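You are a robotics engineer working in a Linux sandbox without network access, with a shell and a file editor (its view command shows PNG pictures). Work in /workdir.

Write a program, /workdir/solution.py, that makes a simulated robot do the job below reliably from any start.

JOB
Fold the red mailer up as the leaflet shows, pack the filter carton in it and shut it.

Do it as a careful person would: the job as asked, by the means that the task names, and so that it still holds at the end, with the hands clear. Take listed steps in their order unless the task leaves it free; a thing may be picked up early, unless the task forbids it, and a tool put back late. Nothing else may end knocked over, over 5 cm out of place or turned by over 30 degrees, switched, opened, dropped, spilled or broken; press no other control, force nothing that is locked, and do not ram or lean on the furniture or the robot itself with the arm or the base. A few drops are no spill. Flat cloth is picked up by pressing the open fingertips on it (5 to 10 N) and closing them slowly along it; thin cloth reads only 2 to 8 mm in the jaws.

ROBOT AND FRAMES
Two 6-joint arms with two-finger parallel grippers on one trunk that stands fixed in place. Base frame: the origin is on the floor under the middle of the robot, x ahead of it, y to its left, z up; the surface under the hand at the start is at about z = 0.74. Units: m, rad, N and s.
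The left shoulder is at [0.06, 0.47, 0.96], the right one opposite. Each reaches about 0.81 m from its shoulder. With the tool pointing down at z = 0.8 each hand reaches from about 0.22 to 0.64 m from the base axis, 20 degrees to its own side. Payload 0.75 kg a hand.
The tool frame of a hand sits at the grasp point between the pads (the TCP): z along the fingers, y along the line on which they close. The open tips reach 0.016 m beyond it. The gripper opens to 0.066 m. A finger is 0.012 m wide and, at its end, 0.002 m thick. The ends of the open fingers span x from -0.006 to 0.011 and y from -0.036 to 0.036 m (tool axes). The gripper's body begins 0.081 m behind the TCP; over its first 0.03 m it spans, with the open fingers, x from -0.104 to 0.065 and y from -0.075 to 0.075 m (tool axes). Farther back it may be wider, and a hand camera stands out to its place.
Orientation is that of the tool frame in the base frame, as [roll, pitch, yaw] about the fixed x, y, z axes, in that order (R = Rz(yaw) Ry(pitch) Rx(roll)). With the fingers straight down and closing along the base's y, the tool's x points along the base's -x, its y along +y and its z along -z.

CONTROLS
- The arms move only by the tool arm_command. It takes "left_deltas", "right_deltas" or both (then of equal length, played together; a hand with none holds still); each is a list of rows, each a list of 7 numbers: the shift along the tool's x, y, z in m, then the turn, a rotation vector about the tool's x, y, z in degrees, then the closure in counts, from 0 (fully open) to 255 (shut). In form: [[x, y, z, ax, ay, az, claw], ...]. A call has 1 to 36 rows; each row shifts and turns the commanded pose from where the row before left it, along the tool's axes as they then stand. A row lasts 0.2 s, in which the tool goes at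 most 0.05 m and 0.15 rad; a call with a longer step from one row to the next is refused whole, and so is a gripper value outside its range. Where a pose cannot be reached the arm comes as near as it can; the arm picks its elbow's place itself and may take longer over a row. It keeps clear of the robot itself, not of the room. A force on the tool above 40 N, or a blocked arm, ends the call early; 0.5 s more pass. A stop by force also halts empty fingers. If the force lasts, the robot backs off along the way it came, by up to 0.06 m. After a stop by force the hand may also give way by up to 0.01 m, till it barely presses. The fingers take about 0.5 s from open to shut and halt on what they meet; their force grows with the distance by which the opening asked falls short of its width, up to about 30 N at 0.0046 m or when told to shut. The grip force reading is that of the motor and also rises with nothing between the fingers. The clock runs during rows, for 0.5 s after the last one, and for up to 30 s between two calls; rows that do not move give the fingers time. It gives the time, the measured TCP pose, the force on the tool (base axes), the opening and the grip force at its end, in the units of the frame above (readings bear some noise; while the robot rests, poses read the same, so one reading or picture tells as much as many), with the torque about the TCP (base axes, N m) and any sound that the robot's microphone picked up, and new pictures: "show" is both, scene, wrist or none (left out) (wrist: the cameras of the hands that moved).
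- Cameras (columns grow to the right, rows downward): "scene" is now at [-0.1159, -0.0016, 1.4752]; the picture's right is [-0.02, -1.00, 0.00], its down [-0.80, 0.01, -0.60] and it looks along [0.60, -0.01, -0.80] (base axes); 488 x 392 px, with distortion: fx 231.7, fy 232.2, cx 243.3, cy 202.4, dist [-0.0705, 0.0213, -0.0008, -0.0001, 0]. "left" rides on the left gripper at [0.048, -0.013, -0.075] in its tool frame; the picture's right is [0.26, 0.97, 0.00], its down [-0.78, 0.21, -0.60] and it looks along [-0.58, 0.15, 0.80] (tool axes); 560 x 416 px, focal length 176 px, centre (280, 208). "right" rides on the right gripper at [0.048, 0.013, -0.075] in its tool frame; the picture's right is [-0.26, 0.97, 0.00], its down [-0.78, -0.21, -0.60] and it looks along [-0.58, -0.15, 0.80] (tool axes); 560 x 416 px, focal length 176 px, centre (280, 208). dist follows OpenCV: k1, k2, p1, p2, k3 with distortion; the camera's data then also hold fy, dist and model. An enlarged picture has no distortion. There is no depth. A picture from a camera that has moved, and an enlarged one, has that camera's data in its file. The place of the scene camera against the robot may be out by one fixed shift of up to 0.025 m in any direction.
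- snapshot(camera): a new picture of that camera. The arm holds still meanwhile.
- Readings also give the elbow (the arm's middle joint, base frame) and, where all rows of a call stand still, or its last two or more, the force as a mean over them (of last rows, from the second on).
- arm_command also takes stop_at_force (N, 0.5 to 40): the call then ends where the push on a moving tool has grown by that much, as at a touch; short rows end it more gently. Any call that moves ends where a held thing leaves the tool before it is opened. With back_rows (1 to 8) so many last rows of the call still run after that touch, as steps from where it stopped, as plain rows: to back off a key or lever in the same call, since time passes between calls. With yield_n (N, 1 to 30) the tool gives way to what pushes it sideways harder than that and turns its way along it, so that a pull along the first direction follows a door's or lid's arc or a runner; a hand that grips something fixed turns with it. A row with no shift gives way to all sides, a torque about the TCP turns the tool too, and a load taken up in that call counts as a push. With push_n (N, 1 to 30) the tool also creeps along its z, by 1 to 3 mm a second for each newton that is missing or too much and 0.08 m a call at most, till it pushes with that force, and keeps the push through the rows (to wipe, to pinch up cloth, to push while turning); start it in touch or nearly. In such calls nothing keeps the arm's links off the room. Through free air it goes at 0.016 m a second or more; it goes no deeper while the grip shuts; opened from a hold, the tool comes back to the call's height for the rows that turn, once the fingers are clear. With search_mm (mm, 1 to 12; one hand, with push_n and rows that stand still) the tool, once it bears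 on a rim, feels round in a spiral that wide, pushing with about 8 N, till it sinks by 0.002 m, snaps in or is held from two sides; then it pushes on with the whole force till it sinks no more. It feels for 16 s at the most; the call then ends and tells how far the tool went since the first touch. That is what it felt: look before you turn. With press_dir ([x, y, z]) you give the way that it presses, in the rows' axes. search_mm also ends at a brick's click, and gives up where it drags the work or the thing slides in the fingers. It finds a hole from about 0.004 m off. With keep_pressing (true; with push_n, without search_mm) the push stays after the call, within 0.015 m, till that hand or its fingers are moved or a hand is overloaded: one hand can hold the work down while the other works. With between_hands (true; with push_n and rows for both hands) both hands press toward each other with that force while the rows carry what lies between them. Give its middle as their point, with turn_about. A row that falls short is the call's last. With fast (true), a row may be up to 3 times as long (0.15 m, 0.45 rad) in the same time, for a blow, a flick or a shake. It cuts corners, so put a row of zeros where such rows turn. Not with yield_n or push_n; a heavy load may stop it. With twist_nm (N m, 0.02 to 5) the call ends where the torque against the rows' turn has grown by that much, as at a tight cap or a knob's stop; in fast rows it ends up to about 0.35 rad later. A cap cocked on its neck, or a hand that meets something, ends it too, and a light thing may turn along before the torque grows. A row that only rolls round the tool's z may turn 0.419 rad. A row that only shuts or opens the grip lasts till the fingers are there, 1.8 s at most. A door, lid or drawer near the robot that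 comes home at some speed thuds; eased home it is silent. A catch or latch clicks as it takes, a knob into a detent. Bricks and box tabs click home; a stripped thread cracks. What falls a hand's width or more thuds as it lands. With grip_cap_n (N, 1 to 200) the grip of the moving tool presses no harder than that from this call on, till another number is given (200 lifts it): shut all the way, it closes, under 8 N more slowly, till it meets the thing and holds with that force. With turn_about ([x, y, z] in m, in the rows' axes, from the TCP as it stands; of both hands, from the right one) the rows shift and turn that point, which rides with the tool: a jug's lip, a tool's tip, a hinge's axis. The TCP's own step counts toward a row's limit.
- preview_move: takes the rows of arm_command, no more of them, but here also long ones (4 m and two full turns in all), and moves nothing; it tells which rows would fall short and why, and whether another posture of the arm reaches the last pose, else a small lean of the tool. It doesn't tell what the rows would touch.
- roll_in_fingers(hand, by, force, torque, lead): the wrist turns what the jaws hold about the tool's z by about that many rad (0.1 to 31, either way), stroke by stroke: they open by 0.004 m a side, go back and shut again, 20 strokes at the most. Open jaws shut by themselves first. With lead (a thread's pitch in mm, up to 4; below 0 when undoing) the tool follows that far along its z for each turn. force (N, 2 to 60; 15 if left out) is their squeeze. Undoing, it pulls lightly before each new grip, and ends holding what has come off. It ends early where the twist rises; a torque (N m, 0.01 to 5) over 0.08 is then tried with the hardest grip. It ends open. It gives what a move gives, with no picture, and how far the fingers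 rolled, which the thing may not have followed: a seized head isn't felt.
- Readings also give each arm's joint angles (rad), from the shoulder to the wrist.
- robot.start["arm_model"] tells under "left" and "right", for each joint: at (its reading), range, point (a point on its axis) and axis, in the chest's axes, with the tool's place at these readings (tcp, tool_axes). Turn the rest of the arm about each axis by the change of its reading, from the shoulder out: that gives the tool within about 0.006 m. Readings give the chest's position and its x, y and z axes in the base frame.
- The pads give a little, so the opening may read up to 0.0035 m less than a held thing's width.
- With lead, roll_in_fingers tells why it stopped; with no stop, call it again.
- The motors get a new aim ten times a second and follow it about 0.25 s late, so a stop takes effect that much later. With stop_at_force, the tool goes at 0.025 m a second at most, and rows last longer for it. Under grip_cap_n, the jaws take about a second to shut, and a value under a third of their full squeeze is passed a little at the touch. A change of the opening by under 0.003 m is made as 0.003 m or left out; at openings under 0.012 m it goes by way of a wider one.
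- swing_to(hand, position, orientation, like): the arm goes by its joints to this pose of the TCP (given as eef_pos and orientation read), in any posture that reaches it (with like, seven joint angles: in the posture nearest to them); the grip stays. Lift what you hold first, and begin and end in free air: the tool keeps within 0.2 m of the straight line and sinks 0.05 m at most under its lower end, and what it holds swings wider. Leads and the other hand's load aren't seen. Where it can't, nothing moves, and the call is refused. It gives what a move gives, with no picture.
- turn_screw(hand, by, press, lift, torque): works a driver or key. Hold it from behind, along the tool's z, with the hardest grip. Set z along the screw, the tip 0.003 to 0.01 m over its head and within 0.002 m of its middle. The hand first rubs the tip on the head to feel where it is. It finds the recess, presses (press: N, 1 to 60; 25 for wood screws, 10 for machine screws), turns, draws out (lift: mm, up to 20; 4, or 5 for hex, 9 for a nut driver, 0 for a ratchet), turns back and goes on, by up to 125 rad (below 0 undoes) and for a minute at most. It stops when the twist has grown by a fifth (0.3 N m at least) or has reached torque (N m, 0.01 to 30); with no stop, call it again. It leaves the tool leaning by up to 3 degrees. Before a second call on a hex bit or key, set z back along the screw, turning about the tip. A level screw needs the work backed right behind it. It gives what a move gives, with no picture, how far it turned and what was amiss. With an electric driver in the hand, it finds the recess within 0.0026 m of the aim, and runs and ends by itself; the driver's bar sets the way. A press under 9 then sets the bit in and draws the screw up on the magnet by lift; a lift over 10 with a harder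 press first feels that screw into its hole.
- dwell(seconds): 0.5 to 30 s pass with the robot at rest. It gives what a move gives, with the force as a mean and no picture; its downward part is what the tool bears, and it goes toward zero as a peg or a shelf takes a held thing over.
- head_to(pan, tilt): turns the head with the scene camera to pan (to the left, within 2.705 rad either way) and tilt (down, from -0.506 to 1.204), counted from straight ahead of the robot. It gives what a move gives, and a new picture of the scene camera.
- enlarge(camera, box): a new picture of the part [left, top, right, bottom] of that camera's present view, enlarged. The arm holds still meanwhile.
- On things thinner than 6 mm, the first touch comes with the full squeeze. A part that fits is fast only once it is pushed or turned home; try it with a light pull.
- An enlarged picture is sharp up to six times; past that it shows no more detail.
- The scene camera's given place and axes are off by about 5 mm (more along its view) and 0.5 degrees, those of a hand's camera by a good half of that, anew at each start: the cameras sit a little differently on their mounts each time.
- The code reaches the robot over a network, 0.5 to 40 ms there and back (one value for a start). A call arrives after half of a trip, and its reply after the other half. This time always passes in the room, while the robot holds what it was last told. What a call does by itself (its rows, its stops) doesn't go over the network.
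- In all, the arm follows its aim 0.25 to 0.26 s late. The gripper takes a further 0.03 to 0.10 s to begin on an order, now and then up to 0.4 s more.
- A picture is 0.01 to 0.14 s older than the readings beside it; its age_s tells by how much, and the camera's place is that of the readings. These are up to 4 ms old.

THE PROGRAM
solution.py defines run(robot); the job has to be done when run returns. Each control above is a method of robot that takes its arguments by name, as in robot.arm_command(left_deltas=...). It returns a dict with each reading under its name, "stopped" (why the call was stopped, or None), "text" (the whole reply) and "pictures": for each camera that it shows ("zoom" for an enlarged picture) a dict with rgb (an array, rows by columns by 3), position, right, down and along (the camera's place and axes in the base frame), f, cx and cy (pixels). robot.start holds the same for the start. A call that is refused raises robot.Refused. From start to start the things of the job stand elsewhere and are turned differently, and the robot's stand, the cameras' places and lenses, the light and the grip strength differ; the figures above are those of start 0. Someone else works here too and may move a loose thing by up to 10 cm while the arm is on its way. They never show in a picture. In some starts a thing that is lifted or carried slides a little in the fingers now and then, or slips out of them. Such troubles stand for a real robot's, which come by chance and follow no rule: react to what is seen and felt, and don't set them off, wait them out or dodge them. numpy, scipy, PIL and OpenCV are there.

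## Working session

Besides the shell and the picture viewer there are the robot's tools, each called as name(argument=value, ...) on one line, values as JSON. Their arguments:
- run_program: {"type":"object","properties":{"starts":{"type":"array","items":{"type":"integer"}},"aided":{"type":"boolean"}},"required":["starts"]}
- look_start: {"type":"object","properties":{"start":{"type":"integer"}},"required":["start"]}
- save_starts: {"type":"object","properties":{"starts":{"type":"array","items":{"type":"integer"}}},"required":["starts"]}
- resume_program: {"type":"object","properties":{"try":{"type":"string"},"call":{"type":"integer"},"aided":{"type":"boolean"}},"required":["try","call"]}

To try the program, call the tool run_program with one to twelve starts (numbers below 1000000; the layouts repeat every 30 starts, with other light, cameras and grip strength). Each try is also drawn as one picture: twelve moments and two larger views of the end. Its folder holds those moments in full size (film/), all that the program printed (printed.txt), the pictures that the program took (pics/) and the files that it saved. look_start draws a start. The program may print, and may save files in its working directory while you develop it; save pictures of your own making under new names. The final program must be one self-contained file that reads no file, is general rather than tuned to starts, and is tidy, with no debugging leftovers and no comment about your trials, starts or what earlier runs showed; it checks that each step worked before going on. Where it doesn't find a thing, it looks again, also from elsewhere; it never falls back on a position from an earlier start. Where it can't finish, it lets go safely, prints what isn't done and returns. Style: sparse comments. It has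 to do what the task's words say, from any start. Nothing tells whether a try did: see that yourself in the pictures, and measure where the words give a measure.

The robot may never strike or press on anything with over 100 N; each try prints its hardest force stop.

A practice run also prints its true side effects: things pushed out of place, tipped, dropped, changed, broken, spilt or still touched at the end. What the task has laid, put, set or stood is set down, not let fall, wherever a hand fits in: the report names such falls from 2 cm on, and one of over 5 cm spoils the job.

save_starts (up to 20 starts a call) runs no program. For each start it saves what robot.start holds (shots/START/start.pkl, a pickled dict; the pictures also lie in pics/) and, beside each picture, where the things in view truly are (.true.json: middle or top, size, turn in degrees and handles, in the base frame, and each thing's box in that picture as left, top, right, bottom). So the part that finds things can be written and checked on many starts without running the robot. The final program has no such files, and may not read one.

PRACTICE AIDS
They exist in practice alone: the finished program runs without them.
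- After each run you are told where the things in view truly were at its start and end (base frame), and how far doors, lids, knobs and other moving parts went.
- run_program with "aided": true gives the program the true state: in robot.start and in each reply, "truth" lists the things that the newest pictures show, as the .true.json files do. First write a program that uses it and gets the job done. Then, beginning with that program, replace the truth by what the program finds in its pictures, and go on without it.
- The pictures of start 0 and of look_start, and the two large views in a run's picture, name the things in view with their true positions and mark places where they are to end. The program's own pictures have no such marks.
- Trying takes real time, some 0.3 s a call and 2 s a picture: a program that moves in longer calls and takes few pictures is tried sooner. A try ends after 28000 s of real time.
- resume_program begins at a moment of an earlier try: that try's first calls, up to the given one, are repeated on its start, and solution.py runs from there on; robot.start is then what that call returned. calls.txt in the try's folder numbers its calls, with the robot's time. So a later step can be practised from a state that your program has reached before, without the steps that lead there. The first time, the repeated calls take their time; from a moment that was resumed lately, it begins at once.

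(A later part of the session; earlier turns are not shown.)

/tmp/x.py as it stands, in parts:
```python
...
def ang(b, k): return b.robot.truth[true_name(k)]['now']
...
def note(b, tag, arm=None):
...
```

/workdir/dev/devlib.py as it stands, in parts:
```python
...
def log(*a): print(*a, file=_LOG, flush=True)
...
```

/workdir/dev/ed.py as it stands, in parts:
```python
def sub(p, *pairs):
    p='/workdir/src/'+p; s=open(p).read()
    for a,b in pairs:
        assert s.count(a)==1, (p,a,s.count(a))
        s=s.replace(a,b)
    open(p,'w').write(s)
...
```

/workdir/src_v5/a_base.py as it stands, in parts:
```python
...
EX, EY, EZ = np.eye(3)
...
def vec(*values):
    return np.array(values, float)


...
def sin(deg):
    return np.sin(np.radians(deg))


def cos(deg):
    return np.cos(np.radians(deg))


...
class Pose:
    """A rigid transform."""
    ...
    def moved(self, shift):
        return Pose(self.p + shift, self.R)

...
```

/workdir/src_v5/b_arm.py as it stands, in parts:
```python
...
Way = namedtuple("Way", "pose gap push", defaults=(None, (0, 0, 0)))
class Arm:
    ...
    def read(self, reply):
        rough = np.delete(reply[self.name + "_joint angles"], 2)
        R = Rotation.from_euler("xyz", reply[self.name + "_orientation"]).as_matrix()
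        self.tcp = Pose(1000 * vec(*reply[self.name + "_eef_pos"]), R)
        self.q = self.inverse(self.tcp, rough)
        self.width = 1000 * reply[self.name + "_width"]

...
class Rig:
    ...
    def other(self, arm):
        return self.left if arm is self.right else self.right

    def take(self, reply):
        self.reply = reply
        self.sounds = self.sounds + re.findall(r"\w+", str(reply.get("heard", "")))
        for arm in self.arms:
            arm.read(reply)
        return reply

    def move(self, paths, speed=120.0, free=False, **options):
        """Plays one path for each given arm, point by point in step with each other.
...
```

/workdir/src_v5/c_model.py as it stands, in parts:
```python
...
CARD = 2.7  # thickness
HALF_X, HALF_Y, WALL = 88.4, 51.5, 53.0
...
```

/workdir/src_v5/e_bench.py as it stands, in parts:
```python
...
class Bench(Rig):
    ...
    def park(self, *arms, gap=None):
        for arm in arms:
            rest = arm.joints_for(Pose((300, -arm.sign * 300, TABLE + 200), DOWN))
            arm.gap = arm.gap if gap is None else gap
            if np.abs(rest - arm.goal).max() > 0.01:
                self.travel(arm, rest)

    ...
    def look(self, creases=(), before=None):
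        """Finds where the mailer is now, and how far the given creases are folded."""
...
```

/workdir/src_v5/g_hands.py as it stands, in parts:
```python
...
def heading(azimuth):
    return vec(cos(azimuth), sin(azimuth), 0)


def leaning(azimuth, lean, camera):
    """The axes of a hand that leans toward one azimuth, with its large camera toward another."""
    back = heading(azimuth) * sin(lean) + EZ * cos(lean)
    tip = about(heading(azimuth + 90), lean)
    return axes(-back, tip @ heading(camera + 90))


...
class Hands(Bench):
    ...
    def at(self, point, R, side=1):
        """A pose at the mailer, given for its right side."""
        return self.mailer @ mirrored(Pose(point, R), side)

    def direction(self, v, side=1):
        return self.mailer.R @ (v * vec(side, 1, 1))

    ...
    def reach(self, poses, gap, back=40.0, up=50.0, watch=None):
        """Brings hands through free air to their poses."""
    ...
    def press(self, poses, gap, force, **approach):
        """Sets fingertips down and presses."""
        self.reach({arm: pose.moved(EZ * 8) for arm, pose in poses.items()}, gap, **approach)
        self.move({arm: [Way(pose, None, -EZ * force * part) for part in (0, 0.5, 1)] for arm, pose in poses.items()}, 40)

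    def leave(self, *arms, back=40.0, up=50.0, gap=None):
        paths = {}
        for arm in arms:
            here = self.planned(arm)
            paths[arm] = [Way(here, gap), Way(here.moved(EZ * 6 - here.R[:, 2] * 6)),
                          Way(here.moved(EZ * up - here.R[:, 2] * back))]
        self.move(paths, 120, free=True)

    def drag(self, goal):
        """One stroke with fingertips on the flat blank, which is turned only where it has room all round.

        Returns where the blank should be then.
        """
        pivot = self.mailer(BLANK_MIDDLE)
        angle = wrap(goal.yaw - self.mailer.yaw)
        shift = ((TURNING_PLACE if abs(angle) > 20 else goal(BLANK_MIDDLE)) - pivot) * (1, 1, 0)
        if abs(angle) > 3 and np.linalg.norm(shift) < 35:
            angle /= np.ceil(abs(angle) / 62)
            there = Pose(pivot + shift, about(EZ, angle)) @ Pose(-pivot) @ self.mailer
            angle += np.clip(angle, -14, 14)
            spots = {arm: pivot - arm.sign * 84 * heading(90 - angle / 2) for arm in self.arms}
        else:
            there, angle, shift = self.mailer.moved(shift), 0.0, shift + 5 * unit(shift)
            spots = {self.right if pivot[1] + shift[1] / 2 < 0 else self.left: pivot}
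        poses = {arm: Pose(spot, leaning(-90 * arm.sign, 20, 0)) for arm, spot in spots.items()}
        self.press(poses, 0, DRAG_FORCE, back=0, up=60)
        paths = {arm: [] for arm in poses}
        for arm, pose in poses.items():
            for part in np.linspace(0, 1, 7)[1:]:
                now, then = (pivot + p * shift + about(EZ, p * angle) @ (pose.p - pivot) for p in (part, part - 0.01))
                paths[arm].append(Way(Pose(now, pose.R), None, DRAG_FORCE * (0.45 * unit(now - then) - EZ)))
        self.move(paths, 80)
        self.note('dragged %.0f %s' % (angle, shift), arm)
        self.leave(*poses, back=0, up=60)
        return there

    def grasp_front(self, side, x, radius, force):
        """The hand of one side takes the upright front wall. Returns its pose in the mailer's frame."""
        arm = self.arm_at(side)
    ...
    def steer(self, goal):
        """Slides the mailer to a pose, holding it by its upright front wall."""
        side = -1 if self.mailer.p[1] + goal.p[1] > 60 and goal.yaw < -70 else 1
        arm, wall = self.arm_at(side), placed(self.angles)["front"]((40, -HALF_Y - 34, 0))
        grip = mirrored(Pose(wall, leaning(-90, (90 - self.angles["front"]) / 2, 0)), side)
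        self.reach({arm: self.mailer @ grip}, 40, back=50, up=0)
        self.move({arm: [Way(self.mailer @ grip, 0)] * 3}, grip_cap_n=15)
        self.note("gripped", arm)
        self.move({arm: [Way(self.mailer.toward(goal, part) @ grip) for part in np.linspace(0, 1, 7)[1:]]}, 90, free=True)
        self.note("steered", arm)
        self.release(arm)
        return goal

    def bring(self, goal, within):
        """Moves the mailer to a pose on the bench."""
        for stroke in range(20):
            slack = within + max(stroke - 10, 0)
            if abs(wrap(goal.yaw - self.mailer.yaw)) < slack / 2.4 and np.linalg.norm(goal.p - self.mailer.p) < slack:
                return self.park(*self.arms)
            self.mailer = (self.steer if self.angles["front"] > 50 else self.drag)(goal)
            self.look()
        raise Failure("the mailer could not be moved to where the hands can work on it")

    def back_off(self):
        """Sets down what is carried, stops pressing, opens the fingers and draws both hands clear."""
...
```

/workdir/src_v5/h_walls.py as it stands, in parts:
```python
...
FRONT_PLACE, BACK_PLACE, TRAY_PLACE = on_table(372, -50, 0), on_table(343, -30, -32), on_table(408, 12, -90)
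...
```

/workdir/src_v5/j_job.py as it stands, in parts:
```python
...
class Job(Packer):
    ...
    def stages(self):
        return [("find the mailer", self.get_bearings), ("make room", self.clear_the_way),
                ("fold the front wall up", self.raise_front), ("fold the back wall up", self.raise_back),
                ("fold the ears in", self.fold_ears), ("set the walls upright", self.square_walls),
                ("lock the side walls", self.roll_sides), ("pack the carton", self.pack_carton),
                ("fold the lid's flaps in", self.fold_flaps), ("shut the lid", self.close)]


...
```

```bash
cd /workdir && cat dev/xlib.py; grep -n "STOPPED" runs/067_start*/log.txt | grep -v "left the tool" | cut -c1-220; echo; grep -n -B12 -A6 "blocked" runs/067_start74/log.txt | cut -c1-220 | head -70
```

```text
DRY = False
def look(b, tag, P=(0, 30, 30), r=230):
    v = b.zoom(b.mailer(P), r); tr(b, tag); return v
def ang(b, k): return b.robot.truth[true_name(k)]['now']
def sync(b):
    t = true_pose(b)
    if not hasattr(b, 'shift'): b.shift = b.mailer @ t.inv()
    b.mailer = b.shift @ t; b.angles = true_angles(b)
def has_truth(b): return not DRY and 'red mailer' in b.robot.truth and hasattr(b, 'shift')
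def note(b, tag, arm=None):
    if DRY: return
    txt = ''
    if tag.startswith('=='): checkpoint(b, 'c%d' % b.robot.n, True)
    if arm:
        g = b.planned(arm); B = b.mailer.inv()
        txt = f"{arm.name[0]} {B(arm.pose.p)} err{B.R @ (arm.pose.p - g.p)} rot{np.degrees(B.R @ rotvec_of(arm.pose.R @ g.R.T))} F{B.R @ vec(*b.reply[arm.name + '_force'])} w{arm.width:.1f}"
    if not has_truth(b): return log(f"[{b.robot.n}] {tag} {txt}")
    m = b.robot.truth['red mailer']
    t = b.mailer.inv() @ b.shift @ true_pose(b); now = true_angles(b); old = getattr(b, 'noted', {}); b.noted = {**now, **{k: v for k, v in old.items() if abs(now[k] - v) < 1}}
    log(f"[{b.robot.n}] {tag} {txt} | d{t.p[:2]} {t.yaw:.0f} z{m['centre'][2]*1000-740:.0f} t{m['tilt']}", ' '.join(f"{short(k)}={v:.0f}" for k, v in now.items() if abs(v - old.get(k, 0)) >= 1))
def note_found(b):
    if 'red mailer' in b.robot.truth: b.shift = b.mailer @ true_pose(b).inv()
    log(f'[{b.robot.n}] found', b.mailer.p, '%.1f' % b.mailer.yaw, 'shift', (b.mailer.p - true_pose(b).p, wrap(b.mailer.yaw - true_pose(b).yaw)) if hasattr(b, 'shift') else '')
def note_calibration(b, arm, good):
    log(f'[{b.robot.n}] calibrated', arm.name, good, getattr(arm, 'quality', None), 'offs', np.degrees(arm.offsets), 'hand', arm.hand.p, np.degrees(rotvec_of(arm.hand.R)))
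def note_sight(b, s):
    if DRY: return
    txt = ' '.join(f"{short(k)}={v:.0f}" for k, v in s.angles.items() if abs(v) > 3 and k in b.loose)
    if has_truth(b):
        t = s.pose.inv() @ b.shift @ true_pose(b); now = true_angles(b)
        txt += f" | off{t.p[:2]} {t.yaw:.1f} " + ' '.join(f"TRUE {short(k)}={v:.0f}" for k, v in now.items() if abs(v - s.angles[k]) > 3.5)
    log(f"[{b.robot.n}] t{b.reply.get('time_s', 0):.0f} SEEN {s.pose.p[:2]} {s.pose.yaw:.0f} h{s.hits:.2f} {txt}")
def true_carton(b):
    c = b.robot.truth['filter carton']; return b.shift @ on_table(1000 * c['centre'][0], 1000 * c['centre'][1], c['yaw'])
def note_carton(b, pose, score, hits):
    txt = ''
    if has_truth(b) and 'filter carton' in b.robot.truth:
        t = pose.inv() @ true_carton(b); txt = f"off{t.p[:2]} {wrap(2 * t.yaw) / 2:.1f}"
    log(f"[{b.robot.n}] CARTON {pose.p[:2]} {pose.yaw:.0f} s{score:.2f} h{hits:.2f} {txt}")
for _f in (note, note_found, note_calibration, note_sight, note_carton): setattr(Rig, _f.__name__, _f)
def stages(b, first=0, last=99):
    for k, (name, go) in enumerate(b.stages()):
        if first <= k <= last:
            log('#### stage', k, name)
            try: go()
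            except Failure as e:
                log('GAVE UP', e); print('GAVE UP', k, name, e); checkpoint(b, 'fail'); b.back_off(); return False
            checkpoint(b, str(k))
    print('stages done; robot s', b.reply.get('time_s')); return True
runs/067_start63/log.txt:36:   STOPPED 92 stopped in row 2 (right hand): the force on the tool passed it [286.5 295.8 955.8] [ 329.3 -137.1  756.3]
runs/067_start70/log.txt:42:   STOPPED 106 stopped in row 1 (right hand): the force on the tool passed it [285.3 278.4 958.4] [ 312.3 -140.4  760.2]
runs/067_start74/log.txt:37:   STOPPED 91 stopped in row 4 (left hand): the arm was blocked; the command [414.   14.6 807.5] [412.  -64.2 827.7]
runs/067_start74/log.txt:47:   STOPPED 120 stopped in row 1 (right hand): the force on the tool passed it [301.1 292.3 955.9] [ 333.2 -132.2  757.8]

25-[59] t119 SEEN [348.6   6.3] -63 h0.86  | off[-0.4  0.6] -0.1 
26-   JUMP 65 red mailer [0.353, -0.002, 0.741] -62.0 -> [0.368, -0.011, 0.741] -42.0 0 hands [[0.3573, 0.1043, 0.7621], [0.4178, -0.0655, 0.7564]]
27-[65] dragged 45 [-4.1  0.3 -0. ] r [83.4 29.1  3.2] err[ 1.8 -0.4  0.5] rot[ 0.2 -0.5  0.3] F[  1.2 -10.1   9.7] w0.0 | d[15.1 10.5] 20 z1 t0 
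28-[67] t128 SEEN [363.8  -2.5] -42 h0.87  | off[0.6 0.9] 0.2 
29-   JUMP 73 red mailer [0.369, -0.011, 0.741] -42.0 -> [0.386, -0.016, 0.741] -20.0 0 hands [[0.3495, 0.1009, 0.7621], [0.4256, -0.0623, 0.7562]]
30-[73] dragged 56 [-10.5  -2.3  -0. ] r [74.8  1.8  3. ] err[ 2.3 -0.6  0.3] rot[ 0.1 -0.6  0.2] F[-2.8 -9.2  8. ] w0.0 | d[17.4  9. ] 21 z1 t0 
31-[75] t138 SEEN [382.4  -7.8] -21 h0.87  | off[ 0.6 -0.5] -0.2 
32-[81] dragged 35 [-16.4  -4.7  -0. ] r [ 38.3 -38.3   2.9] err[ 0.6 -1.8  0.2] rot[-0.1 -0.4  0.5] F[-6.4 -9.7 10.9] w0.0 | d[10.4 -1.2] 12 z1 t0 
33-[83] t146 SEEN [391.  -11.7] -9 h0.89 Louter=3 | off[0.7 0.2] -0.1 
34-   JUMP 88 red mailer [0.396, -0.021, 0.741] -8.0 -> [0.375, -0.056, 0.741] -8.0 0 hands [[0.3828, -0.0115, 0.7621], [0.411, -0.0672, 0.8173]]
35-[88] dragged 0 [-27.8 -42.    0. ] l [-19.   -3.6   3.8] err[2.1 2.1 1.1] rot[-0.2 -0.2  0.5] F[-4.1 10.9 10.6] w0.0 | d[-14.2 -38.2] -0 z1 t0 
36-[90] t154 SEEN [370.  -47.8] -9 h0.85  | off[ 0.3 -0.5] 0.1 
37:   STOPPED 91 stopped in row 4 (left hand): the arm was blocked; the command [414.   14.6 807.5] [412.  -64.2 827.7]
38:[91] stopped: stopped in row 4 (left hand): the arm was blocked; the commanded pose is now the measured one  | d[ 0.3 -0.5] 0 z2 t0 
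39-[96] t166 SEEN [370.  -47.9] -9 h0.90  | off[ 0.4 -0.4] 0.0 
40-[102] dragged 17 [-4.  -1.7  0. ] r [ 19.8 -43.4   3.2] err[-1.7 -1.   0.5] rot[-0.4 -0.3  0.8] F[-8.6 -5.   9.8] w0.0 | d[ 4.5 -0.8] 4 z1 t0 
41-[104] t178 SEEN [373.5 -49.3] -5 h0.90  | off[ 0.8 -0. ] 0.1 
42-[110] dragged 10 [-4.9 -0.6  0. ] r [  8.4 -45.2   3.1] err[-0.9 -1.4  0.4] rot[-0.1 -0.5  0.5] F[-8.7 -4.9 10.2] w0.0 | d[ 2.9 -1.9] 2 z1 t0 
43-[112] t187 SEEN [375.1 -51.6] -3 h0.87  | off[ 0.2 -0.7] 0.1 
44-[114] == to fold the front wall up  | d[ 0.2 -0.7] 0 z2 t0 
```

```bash
cd /workdir && for s in 61 63 64 66 67 68 70 72 73 74 75 76; do echo "--- $s"; grep -E "pressed|clamped|pried|passed it" runs/067_start$s/log.txt | cut -c1-190; done; ls runs/067_start63 | head -30; sed -n 88,96p runs/067_start63/calls.txt | cut -c1-400
```

```text
--- 61
[111] pressed r [-45.5 -75.5   1.6] err[-0.5 -3.  -0.7] rot[-0.  -0.  -0.1] F[-1.6 -4.8 17. ] w62.2 | d[-1.6 -0.6] 0 z1 t0 
[112] clamped r [-45.5 -75.1   1.8] err[-0.5 -2.6 -0.5] rot[-0.4  0.2  0. ] F[-1.2 -3.4 20.4] w57.7 | d[-1.6 -0.6] 0 z1 t0 
[114] pried r [-45.9 -71.9  17.9] err[-0.9 -0.4 -2.6] rot[ 1.3  1.  -1. ] F[-1.9 -8.5 19.2] w50.0 | d[-1.5  0.4] -1 z1 t0 front=37
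[137] pressed l [-20.6 222.9   1. ] err[-0.6  0.9 -1.1] rot[-0.1  0.  -0.2] F[-0.9  0.8 13.3] w55.5 | d[-1.1 -0.5] 0 z2 t0 
[138] clamped l [-20.2 225.6   1.5] err[-0.2  3.5 -0.7] rot[ 0.9  0.1 -0. ] F[-1.3  3.9 24.4] w47.7 | d[-1.1 -0.5] 0 z2 t0 tuck=1
[140] pried l [-19.9 221.7  16.3] err[ 0.1  0.  -2.2] rot[-0.7  0.6  0.4] F[-0.5  7.6 17.1] w43.7 | d[-1.1 -0.5] 0 z2 t0 tuck=38
--- 63
[89] pressed r [-44.3 -76.    2.3] err[ 0.7 -3.4 -0. ] rot[-0.1 -0.2 -0.4] F[-3.8 -7.5 21.2] w60.8 | d[0.3 0.3] -0 z1 t0 
[90] clamped r [-44.2 -75.2   2.4] err[ 0.8 -2.6  0.1] rot[-0.3  0.1 -0.4] F[-3.3 -7.1 21.1] w58.1 | d[0.3 0.3] -0 z1 t0 
   STOPPED 92 stopped in row 2 (right hand): the force on the tool passed it [286.5 295.8 955.8] [ 329.3 -137.1  756.3]
[92] stopped: stopped in row 2 (right hand): the force on the tool passed its limit at 40 N (the readings are from after the stop); the commanded pose is now the measured one  | d[0.3 1.3] -
[110] pressed r [-45.6 -75.3   2.5] err[-0.6 -2.8  0.2] rot[-0.   0.2 -0.4] F[-3.9 -5.6 20.3] w61.9 | d[-0.1 -0.3] 0 z1 t0 
[111] clamped r [-45.5 -74.7   2.4] err[-0.5 -2.2  0.1] rot[-0.2  0.2 -0.3] F[-2.4 -6.2 20.7] w58.7 | d[ 0.9 -0.3] 0 z1 t0 
[113] pried r [-45.6 -71.4  18.7] err[-0.6  0.1 -1.7] rot[ 1.1  0.9 -1. ] F[ -2.5 -10.5  21.6] w50.0 | d[0.9 1.7] -1 z1 t0 front=37 Lfear=1
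[144] pressed l [-18.7 224.8   2.3] err[1.3 2.7 0.1] rot[-0.2 -0.   0.3] F[-1.9  5.9 16.9] w55.6 | d[0.6 0.4] -0 z2 t0 
[145] clamped l [-18.7 225.2   2.6] err[1.3 3.2 0.5] rot[ 0.5 -0.   0.2] F[-1.5  5.8 23.7] w50.9 | d[0.6 0.4] -0 z2 t0 tuck=1
[147] pried l [-19.3 222.4  16.9] err[ 0.7  0.6 -1.7] rot[-1.3  0.7  0.6] F[-1.3 10.  19.6] w43.9 | d[0.6 0.4] -0 z2 t0 tuck=38
--- 64
[88] pressed r [-45.5 -74.4   1.3] err[-0.5 -1.9 -1. ] rot[-0.1 -0.2 -0.1] F[-3.2 -3.5 17.4] w61.8 | d[-0.3 -0.4] -1 z1 t0 
[89] clamped r [-45.5 -74.5   1.5] err[-0.5 -2.  -0.8] rot[-0.3  0.1  0. ] F[-0.7 -3.5 21.5] w59.1 | d[-0.4 -1.4] -1 z1 t0 
[91] pried r [-53.2 -73.    4.1] err[ -8.2  -1.5 -16.4] rot[ 0.7  1.7 -0.7] F[-3.6 -5.9  2.5] w0.0 | d[ -4.7 -13.2] -1 z2 t0 Rbear=1
[99] pressed r [-45.5 -73.6   1.1] err[-0.5 -1.  -1.2] rot[ 0.   0.2 -0.1] F[-3.2 -2.6 14.8] w62.1 | d[-1.  -0.1] -1 z1 t0 
[100] clamped r [-45.3 -74.2   1.4] err[-0.3 -1.6 -0.9] rot[-0.4  0.1  0. ] F[-0.7 -1.  19.5] w58.8 | d[-1.  -1.1] -1 z1 t0 
[102] pried r [-45.7 -71.1  17.8] err[-0.7  0.5 -2.6] rot[ 1.2  0.6 -0.5] F[-2.7 -6.5 19.4] w50.1 | d[-0.9  0.9] -1 z1 t0 front=37
[125] pressed l [-19.6 225.    2. ] err[ 0.4  3.  -0.2] rot[0.2 0.  0.1] F[-3.6  6.5 19.2] w55.5 | d[-0.3 -0.7] -0 z2 t0 
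[126] clamped l [-19.7 224.3   1.9] err[ 0.3  2.3 -0.3] rot[ 0.4 -0.1  0.1] F[-3.5  7.  19.9] w53.1 | d[-0.3 -0.7] -0 z2 t0 
[128] pried l [-19.6 222.6  17. ] err[ 0.4  0.8 -1.6] rot[-0.9  0.3  0.7] F[-3.1 11.3 20.6] w44.1 | d[-0.3 -0.7] -0 z2 t0 tuck=38
--- 66
[95] pressed r [-45.5 -75.1   2.4] err[-0.5 -2.6  0.1] rot[ 0. -0. -0.] F[ 1.8 -1.8 15.7] w61.6 | d[-0.5 -0.6] 0 z1 t0 
[96] clamped r [-45.5 -76.5   2.4] err[-0.5 -3.9  0.1] rot[-0.3  0.2 -0.1] F[-0.4 -5.4 21.6] w55.5 | d[-0.5 -0.6] 0 z1 t0 
[98] pried r [-45.7 -72.   18.6] err[-0.7 -0.5 -1.8] rot[ 1.3  1.1 -1.1] F[-1.3 -9.4 20.1] w49.9 | d[0.5 0.5] -1 z1 t0 front=37
[121] pressed l [-20.7 224.    1.9] err[-0.7  2.  -0.3] rot[ 0.2 -0.   0.2] F[-2.8  4.8 17.3] w55.5 | d[ 0.2 -0.5] 0 z2 t0 
[122] clamped l [-20.6 223.9   2. ] err[-0.6  1.9 -0.2] rot[0.5 0.1 0.1] F[-1.8  4.1 17.8] w53.8 | d[0.2 0.5] 0 z2 t0 
[124] pried l [-20.7 223.1  16.7] err[-0.7  1.4 -1.9] rot[-0.9  0.7  0.9] F[-3.5 10.9 19.9] w43.7 | d[ 0.2 -0.5] 0 z2 t0 tuck=38
--- 67
[96] pressed r [-46.4 -75.3   1. ] err[-1.4 -2.8 -1.3] rot[-0.3  0.1  0.1] F[-2.8 -1.4 14. ] w62.1 | d[0.2 0.8] 0 z1 t0 
[97] clamped r [-46.  -76.4   1.2] err[-1.  -3.9 -1.1] rot[-0.7  0.2  0.1] F[-2.8 -2.4 18.5] w56.0 | d[ 1.3 -0.1] 0 z1 t0 
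[99] pried r [-46.1 -72.8  17.4] err[-1.1 -1.2 -3. ] rot[ 1.2  0.5 -0.5] F[-0.8 -6.8 15. ] w49.9 | d[1.2 0.9] 0 z1 t0 front=37
[122] pressed l [-21.1 221.9   1.5] err[-1.1 -0.1 -0.7] rot[-0.1  0.1 -0.1] F[-2.6  2.4 15.4] w55.0 | d[ 1.5 -1.2] 1 z2 t0 
[123] clamped l [-21.  223.9   1.8] err[-1.   1.8 -0.4] rot[ 0.4  0.3 -0.1] F[-4.3  5.2 18.6] w50.9 | d[ 1.5 -1.2] 1 z2 t0 tuck=1
[125] pried l [-21.  222.   16.3] err[-1.   0.3 -2.3] rot[-1.7  0.8  0.8] F[-1.3  7.  18.5] w43.8 | d[ 1.5 -1.2] 1 z2 t0 tuck=37
--- 68
[97] pressed r [-45.4 -74.8   2. ] err[-0.4 -2.2 -0.3] rot[-0. -0. -0.] F[-2.  -6.4 18.6] w62.1 | d[0.6 0.8] 1 z1 t0 
[98] clamped r [-45.3 -74.3   2.1] err[-0.3 -1.8 -0.2] rot[-0.1 -0.1 -0. ] F[-1.8 -6.4 21.2] w59.5 | d[ 0.7 -0.2] 1 z1 t0 
[100] pried r [-45.4 -71.5  18.4] err[-0.4  0.  -2. ] rot[ 1.2  0.6 -0.6] F[-1.7 -9.2 20. ] w49.9 | d[0.5 1.8] -0 z1 t0 front=37 Rbear=1
[123] pressed l [-21.  222.1   1.5] err[-1.   0.  -0.7] rot[-0.2 -0.1  0.1] F[-1.7  0.4 16.5] w55.4 | d[ 1. -1.] 0 z2 t0 
[124] clamped l [-20.8 224.8   1.6] err[-0.8  2.7 -0.5] rot[ 0.6  0.3 -0. ] F[-3.6  4.8 18.3] w48.6 | d[ 1. -1.] 0 z2 t0 tuck=2
[126] pried l [-21.  221.9  16.5] err[-1.   0.2 -2.1] rot[-1.4  0.8  1. ] F[-1.7  6.5 18.9] w43.5 | d[ 1. -1.] 0 z2 t0 tuck=38
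--- 70
[104] pressed r [-45.6 -74.8   1.2] err[-0.6 -2.3 -1.1] rot[-0.1 -0.2  0. ] F[-1.6 -4.1 15.9] w62.1 | d[0.9 0.2] 0 z1 t0 
[105] clamped r [-45.5 -76.9   1.6] err[-0.5 -4.4 -0.7] rot[-0.9 -0.1  0.1] F[-3.  -7.  21.8] w55.4 | d[0.9 0.2] 0 z1 t0 front=1
   STOPPED 106 stopped in row 1 (right hand): the force on the tool passed it [285.3 278.4 958.4] [ 312.3 -140.4  760.2]
[106] stopped: stopped in row 1 (right hand): the force on the tool passed its limit at 40 N (the readings are from after the stop); the commanded pose is now the measured one  | d[0.4 6.2] 
[123] pressed r [-46.1 -74.4   1.3] err[-1.1 -1.9 -1. ] rot[-0.3 -0.3  0.1] F[-1.9 -1.4 14.4] w62.1 | d[0.7 0.7] 0 z1 t0 
[124] clamped r [-46.  -76.3   1.4] err[-1.  -3.8 -0.9] rot[-0.6  0.1  0.1] F[-2.5 -4.9 20.7] w55.4 | d[ 0.8 -0.3] 0 z2 t0 
[126] pried r [-46.2 -73.7  19.6] err[-1.2 -2.1 -0.8] rot[ 0.5  0.7 -0.8] F[ -5.4 -12.4  20.6] w45.8 | d[0.7 1.7] 0 z1 t0 front=38
[157] pressed l [-20.9 222.9   1.4] err[-0.9  0.8 -0.7] rot[ 0.2  0.1 -0.4] F[-3.9  2.4 16.2] w56.0 | d[ 0.9 -1.1] 0 z2 t0 
[158] clamped l [-20.8 222.5   1.6] err[-0.8  0.4 -0.6] rot[ 0.4 -0.1 -0.4] F[-3.5  3.2 19.3] w54.5 | d[ 0.9 -1.1] 0 z2 t0 
[160] pried l [-20.6 222.   16.5] err[-0.6  0.3 -2. ] rot[-0.9  0.6  0.3] F[-4.1  9.5 18.7] w43.8 | d[ 0.9 -1.1] 0 z2 t0 tuck=38
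--- 72
[88] pressed r [-45.4 -74.9   1. ] err[-0.4 -2.3 -1.3] rot[-0.1  0.1  0.1] F[-2.5 -3.7 17.4] w61.6 | d[0.5 0.5] -1 z2 t0 
[89] clamped r [-45.  -75.5   1.3] err[-0.  -2.9 -1. ] rot[-0.5  0.3 -0. ] F[-2.5 -3.4 22.9] w56.6 | d[0.5 0.5] -1 z2 t0 
[91] pried r [-45.3 -72.6  17.5] err[-0.3 -1.1 -2.9] rot[ 1.1  0.6 -0.6] F[-1.5 -9.5 20. ] w49.9 | d[0.5 0.5] -1 z1 t0 front=37
[114] pressed l [-19.9 222.2   1.9] err[ 0.1  0.1 -0.3] rot[-0.1 -0.   0.2] F[-4.1  3.9 17.6] w55.4 | d[ 1.2 -1.9] -1 z2 t0 
[115] clamped l [-19.8 222.1   2. ] err[ 0.2  0.  -0.2] rot[0.  0.  0.2] F[-3.4  4.2 19.9] w54.2 | d[ 1.2 -1.9] -1 z2 t0 
[117] pried l [-20.2 222.2  16.3] err[-0.2  0.5 -2.2] rot[-1.7  0.8  1. ] F[-3.8 10.2 21.6] w44.1 | d[ 1.2 -1.9] -1 z2 t0 tuck=37
--- 73
[103] pressed r [-45.2 -73.7   2.3] err[-0.2 -1.2  0. ] rot[0.1 0.1 0. ] F[-1.1 -3.9 16.7] w61.5 | d[-0.2 -0.2] 1 z2 t0 
[104] clamped r [-45.2 -73.7   2.5] err[-0.2 -1.2  0.2] rot[-0.1  0.3 -0.1] F[-2.8 -5.1 19.3] w58.9 | d[-0.2 -0.2] 1 z2 t0 
[106] pried r [-44.8 -71.8  18.6] err[ 0.2 -0.2 -1.9] rot[ 1.3  0.9 -1.3] F[-0.7 -9.8 19.8] w50.1 | d[-0.2 -0.2] 1 z1 t0 front=37
[129] pressed l [-20.7 222.7   2.2] err[-0.7  0.6  0. ] rot[-0.1  0.1 -0.1] F[-3.5  4.3 16.2] w55.2 | d[-0.2 -1.4] 1 z2 t0 
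[130] clamped l [-20.6 222.5   2.2] err[-0.6  0.4  0. ] rot[ 0.1  0.  -0.1] F[-1.5  3.9 20.4] w54.3 | d[-0.2 -1.4] 1 z2 t0 
[132] pried l [-20.8 221.8  17.1] err[-0.8  0.1 -1.5] rot[-1.1  0.6  0.6] F[-2.3  9.7 18.8] w44.0 | d[ 0.8 -1.5] 1 z2 t0 tuck=38
--- 74
[118] pressed r [-45.4 -74.2   1.4] err[-0.4 -1.7 -0.9] rot[-0.  0.  0.] F[-1.  -5.  16.1] w62.0 | d[ 0.2 -0.7] 0 z1 t0 
[119] clamped r [-45.5 -74.7   1.5] err[-0.5 -2.2 -0.8] rot[-0.4  0.3  0. ] F[-1.6 -5.6 19.8] w59.2 | d[ 0.2 -0.7] 0 z1 t0 
   STOPPED 120 stopped in row 1 (right hand): the force on the tool passed it [301.1 292.3 955.9] [ 333.2 -132.2  757.8]
[120] stopped: stopped in row 1 (right hand): the force on the tool passed its limit at 40 N (the readings are from after the stop); the commanded pose is now the measured one  | d[1.1 1.3] 
[137] pressed r [-46.3 -74.5   1.3] err[-1.3 -2.  -1. ] rot[-0.   0.1  0. ] F[-2.3 -4.4 17.3] w61.6 | d[-0.   0.2] -0 z1 t0 
[138] clamped r [-46.4 -75.3   1.4] err[-1.4 -2.8 -0.9] rot[-0.3  0.4  0. ] F[-3.  -5.3 20.9] w58.2 | d[ 0.9 -0.9] -0 z1 t0 
[140] pried r [-46.7 -72.1  18.2] err[-1.7 -0.6 -2.2] rot[ 1.3  1.  -0.8] F[ -3.1 -11.   19.5] w50.0 | d[0.  1.2] -0 z1 t0 front=37
[163] pressed l [-20.5 223.9   2.1] err[-0.5  1.9 -0. ] rot[ 0.3 -0.5 -0.2] F[-2.8  4.6 16.6] w55.2 | d[ 0.8 -0.5] -0 z2 t0 
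[164] clamped l [-20.4 223.9   2.1] err[-0.4  1.8 -0. ] rot[ 0.5 -0.4 -0.2] F[-3.7  5.3 18.4] w53.6 | d[ 0.8 -0.5] -0 z2 t0 
[166] pried l [-20.5 223.   17. ] err[-0.5  1.3 -1.5] rot[-0.5  0.6  0.2] F[-3.9 11.2 20.6] w43.6 | d[ 0.8 -0.5] -0 z2 t0 tuck=38
--- 75
[96] pressed r [-47.  -74.1   1.5] err[-2.  -1.5 -0.8] rot[-0.1 -0.1  0.3] F[-3.7 -4.3 17.9] w61.9 | d[0.6 0.1] -1 z1 t0 
[97] clamped r [-46.7 -75.1   2.1] err[-1.7 -2.5 -0.1] rot[-0.5  0.1  0.2] F[-3.4 -4.4 21.2] w57.1 | d[0.6 0.1] -1 z1 t0 
[99] pried r [-46.7 -71.3  18.2] err[-1.7  0.3 -2.3] rot[ 1.   0.8 -0.3] F[ -4.4 -11.9  20.3] w49.9 | d[0.5 1.1] -1 z1 t0 front=37
[122] pressed l [-19.7 224.9   1.9] err[ 0.3  2.8 -0.3] rot[-0.   0.2  0.2] F[-4.3  3.4 19. ] w55.9 | d[0.6 0.1] -1 z2 t0 
[123] clamped l [-19.7 224.3   2.1] err[ 0.3  2.2 -0.1] rot[0.3 0.2 0.3] F[-4.5  4.7 21.7] w52.9 | d[0.6 0.1] -1 z2 t0 
[125] pried l [-19.7 222.1  16.5] err[ 0.3  0.4 -2. ] rot[-1.4  0.5  0.8] F[-0.4  6.  17.2] w43.3 | d[0.6 0.1] -1 z2 t0 tuck=38
--- 76
[88] pressed r [-45.5 -73.3   1.7] err[-0.5 -0.8 -0.6] rot[ 0.1 -0.  -0. ] F[-1.2 -4.  16. ] w62.3 | d[-0.9  0.7] 0 z1 t0 
[89] clamped r [-45.5 -74.4   2.1] err[-0.5 -1.9 -0.2] rot[-0.3  0.1 -0.1] F[-1.1 -5.3 19.9] w58.2 | d[-0.9  0.7] 0 z1 t0 
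[91] pried r [-45.8 -70.9  18.9] err[-0.8  0.6 -1.5] rot[ 1.   0.7 -0.7] F[ -0.3 -10.1  20.9] w49.9 | d[-1.   1.7] -1 z1 t0 front=37
[124] pressed l [-21.3 223.5   1.9] err[-1.3  1.4 -0.3] rot[ 0.1 -0.  -0.1] F[-2.7  1.4 15.5] w56.1 | d[-1.2 -0.4] 0 z2 t0 
[125] clamped l [-21.3 224.6   1.9] err[-1.3  2.5 -0.3] rot[ 0.7 -0.  -0.3] F[-1.7  3.2 22.3] w51.7 | d[-1.2  0.6] 0 z2 t0 tuck=1
[127] pried l [-21.  222.6  16.7] err[-1.   0.9 -1.8] rot[-0.8  0.8  0.6] F[-2.8  9.  18.9] w43.7 | d[-0.2 -0.4] 0 z2 t0 tuck=38
calls.txt
ck_0.pkl
ck_1.pkl
ck_2.pkl
ck_3.pkl
ck_4.pkl
ck_5.pkl
ck_6.pkl
ck_7.pkl
ck_8.pkl
ck_9.pkl
ck_c106.pkl
ck_c125.pkl
ck_c140.pkl
ck_c159.pkl
ck_c172.pkl
ck_c195.pkl
ck_c217.pkl
ck_c239.pkl
ck_c257.pkl
ck_c287.pkl
ck_c29.pkl
ck_c321.pkl
ck_c340.pkl
ck_c363.pkl
ck_c378.pkl
ck_c85.pkl
film
film.png
log.txt
88 158.6 s arm_command
89 160.8 s arm_command
90 166.3 s arm_command
91 167.3 s arm_command
92 168.1 s arm_command
93 170.9 s arm_command
94 171.6 s arm_command
95 173.5 s arm_command
96 173.6 s enlarge
```

```bash
cd /workdir && cat dev/ed.py; grep -rn "hardest" runs/067_start63/ --include=*.txt | head -3; ls runs/067_start63 | tail -8; python3 - <<'E'
exec(open('dev/ed.py').read())
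sub('g_hands.py' if False else 'src/g_hands.py',
("""        poses = {arm: Pose(spot, leaning(-90 * arm.sign, 20, 0)) for arm, spot in spots.items()}
""","""            self.park(*self.arms)
        poses = {arm: Pose(spot, leaning(-90 * arm.sign, 20, 0)) for arm, spot in spots.items()}
"""),
("""        self.leave(*poses, back=0, up=60)
        return there
""","""        self.leave(*poses, back=0, up=60)
        if len(poses) == 1:
            self.park(*poses)
        return there
"""))
E
sed -n 58,90p src/g_hands.py
```

```text
def sub(p, *pairs):
    p='/workdir/src/'+p; s=open(p).read()
    for a,b in pairs:
        assert s.count(a)==1, (p,a,s.count(a))
        s=s.replace(a,b)
    open(p,'w').write(s)
def between(p, start, end, new):
    p='/workdir/src/'+p; s=open(p).read(); i=s.index(start); j=s.index(end,i) if end else len(s)
    open(p,'w').write(s[:i]+new+s[j:])
ck_c378.pkl
ck_c85.pkl
film
film.png
log.txt
pics
printed.txt
solution.py
        paths = {}
        for arm in arms:
            here = self.planned(arm)
            paths[arm] = [Way(here, gap), Way(here.moved(EZ * 6 - here.R[:, 2] * 6)),
                          Way(here.moved(EZ * up - here.R[:, 2] * back))]
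        self.move(paths, 120, free=True)

    def drag(self, goal):
        """One stroke with fingertips on the flat blank, which is turned only where it has room all round.

        Returns where the blank should be then.
        """
        pivot = self.mailer(BLANK_MIDDLE)
        angle = wrap(goal.yaw - self.mailer.yaw)
        shift = ((TURNING_PLACE if abs(angle) > 20 else goal(BLANK_MIDDLE)) - pivot) * (1, 1, 0)
        if abs(angle) > 3 and np.linalg.norm(shift) < 35:
            angle /= np.ceil(abs(angle) / 62)
            there = Pose(pivot + shift, about(EZ, angle)) @ Pose(-pivot) @ self.mailer
            angle += np.clip(angle, -14, 14)
            spots = {arm: pivot - arm.sign * 84 * heading(90 - angle / 2) for arm in self.arms}
        else:
            there, angle, shift = self.mailer.moved(shift), 0.0, shift + 5 * unit(shift)
            spots = {self.right if pivot[1] + shift[1] / 2 < 0 else self.left: pivot}
        poses = {arm: Pose(spot, leaning(-90 * arm.sign, 20, 0)) for arm, spot in spots.items()}
        self.press(poses, 0, DRAG_FORCE, back=0, up=60)
        paths = {arm: [] for arm in poses}
        for arm, pose in poses.items():
            for part in np.linspace(0, 1, 7)[1:]:
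                now, then = (pivot + p * shift + about(EZ, p * angle) @ (pose.p - pivot) for p in (part, part - 0.01))
                paths[arm].append(Way(Pose(now, pose.R), None, DRAG_FORCE * (0.45 * unit(now - then) - EZ)))
        self.move(paths, 80)
        self.note('dragged %.0f %s' % (angle, shift), arm)
        self.leave(*poses, back=0, up=60)Traceback (most recent call last):
  File "<stdin>", line 2, in <module>
  File "<string>", line 2, in sub
FileNotFoundError: [Errno 2] No such file or directory: '/workdir/src/src/g_hands.py'
```

```bash
cd /workdir && python3 - <<'E'
exec(open('dev/ed.py').read())
sub('g_hands.py',
("""        poses = {arm: Pose(spot, leaning(-90 * arm.sign, 20, 0)) for arm, spot in spots.items()}
""","""            self.park(*(arm for arm in self.arms if arm not in spots))
        poses = {arm: Pose(spot, leaning(-90 * arm.sign, 20, 0)) for arm, spot in spots.items()}
"""),
("""        self.leave(*poses, back=0, up=60)
        return there
""","""        self.leave(*poses, back=0, up=60)
        if len(poses) == 1:
            self.park(*poses)
        return there
"""),
("""leaning(-90, (90 - self.angles["front"]) / 2, 0)), side)
        self.reach(""","""leaning(-90, (90 - self.angles["front"]) / 2, 0)), side)
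        self.park(self.other(arm))
        self.reach("""))
E
cat > dev/x40.py <<'E'
def pry_test(self, arm, crease, azimuth, length, grip, variant, jit):
    out, crease = heading(azimuth), vec(*crease, 0) + jit
    def pose(point, tilt, across):
        return self.at(point - across * (out * cos(tilt) + EZ * sin(tilt)), leaning(azimuth, -tilt, 0))
    def outer(distance, z, tilt):
        return pose(crease + out * distance + EZ * z, tilt, gap / 2)
    gap, down = min(65.0, length + 9), -EZ * (grip + 2)
    self.reach({arm: outer(length + 6, 10, -8)}, gap)
    self.move({arm: [Way(outer(length + 6, 1, -8)), Way(outer(length + 6, 1, -8), None, -2 * EZ),
                     Way(outer(length - 1, 1, -8), None, self.direction(-2 * out - 2 * EZ)),
                     Way(outer(length - 1, 1, -2.4), None, down)]}, 25)
    self.move({arm: [Way(outer(length - 1, 1, -2.4), 0, down)]}, 20, grip_cap_n=grip)
    self.note("clamped", arm)
    pivot = crease - out * 3 + EZ * (CARD + 1)
    angles = np.linspace(3, 39, 14)[:5]
    if variant == 'A':
        path = [Way(pose(pivot, a - 3, -length / 2 - 2), 0, down) for a in angles]
    elif variant == 'B':
        path = [Way(pose(pivot - out * np.interp(a, (3, 25), (4.5, 0)), a - 3, -length / 2 - 2), 0, down) for a in angles]
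    elif variant == 'C':
        path = [Way(pose(pivot, a - 3, -length / 2 - 2), 0, down + 4 * EZ) for a in angles]
    elif variant == 'D':
        path = [Way(pose(pivot - out * np.interp(a, (3, 25), (4.5, 0)), a - 3, -length / 2 - 2), 0, down + 3 * EZ) for a in angles]
    self.move({arm: path[:1]}, 40)
    self.note("first", arm)
    self.move({arm: path[1:]}, 40)
    self.note("pried", arm)
    res = (arm.width, ang(self, 'front'))
    last = path[-1].pose
    loose = last.moved(EZ * 3)
    self.move({arm: [Way(last, 0), Way(loose, gap), Way(loose), Way(loose), Way(loose.moved(EZ * 25))]}, 60, grip_cap_n=200)
    return res
def experiment(b):
    stages(b, 0, 1)
    rng = np.random.default_rng(int(b.mailer.p[0] * 100))
    for k in range(5):
        for v in 'ABCD':
            b.bring(FRONT_PLACE, 12)
            if b.angles['front'] > 4:
                b.press({b.right: b.at((-45, -95, 2), leaning(-90, 10, 0))}, 0, 6); b.take(b.robot.dwell(seconds=3)); b.leave(b.right); b.park(b.right); b.look(['front'])
            a0 = ang(b, 'front')
            try:
                w, a = pry_test(b, b.right, (-45, -HALF_Y), -90, WALL, 19, v, vec(rng.uniform(-10, 10), *rng.uniform(-0.6, 0.6, 2)))
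                log('RES', v, 'ok' if w > 40 and a > 7 else 'slip', '%.1f %.1f from %.1f' % (w, a, a0))
            except Stopped as e:
                log('RES', v, 'stop', str(e)[:30]); b.back_off()
            b.park(b.right); b.look(['front'])
E
./x.sh dev/x40.py
```

```text
(no output)
```

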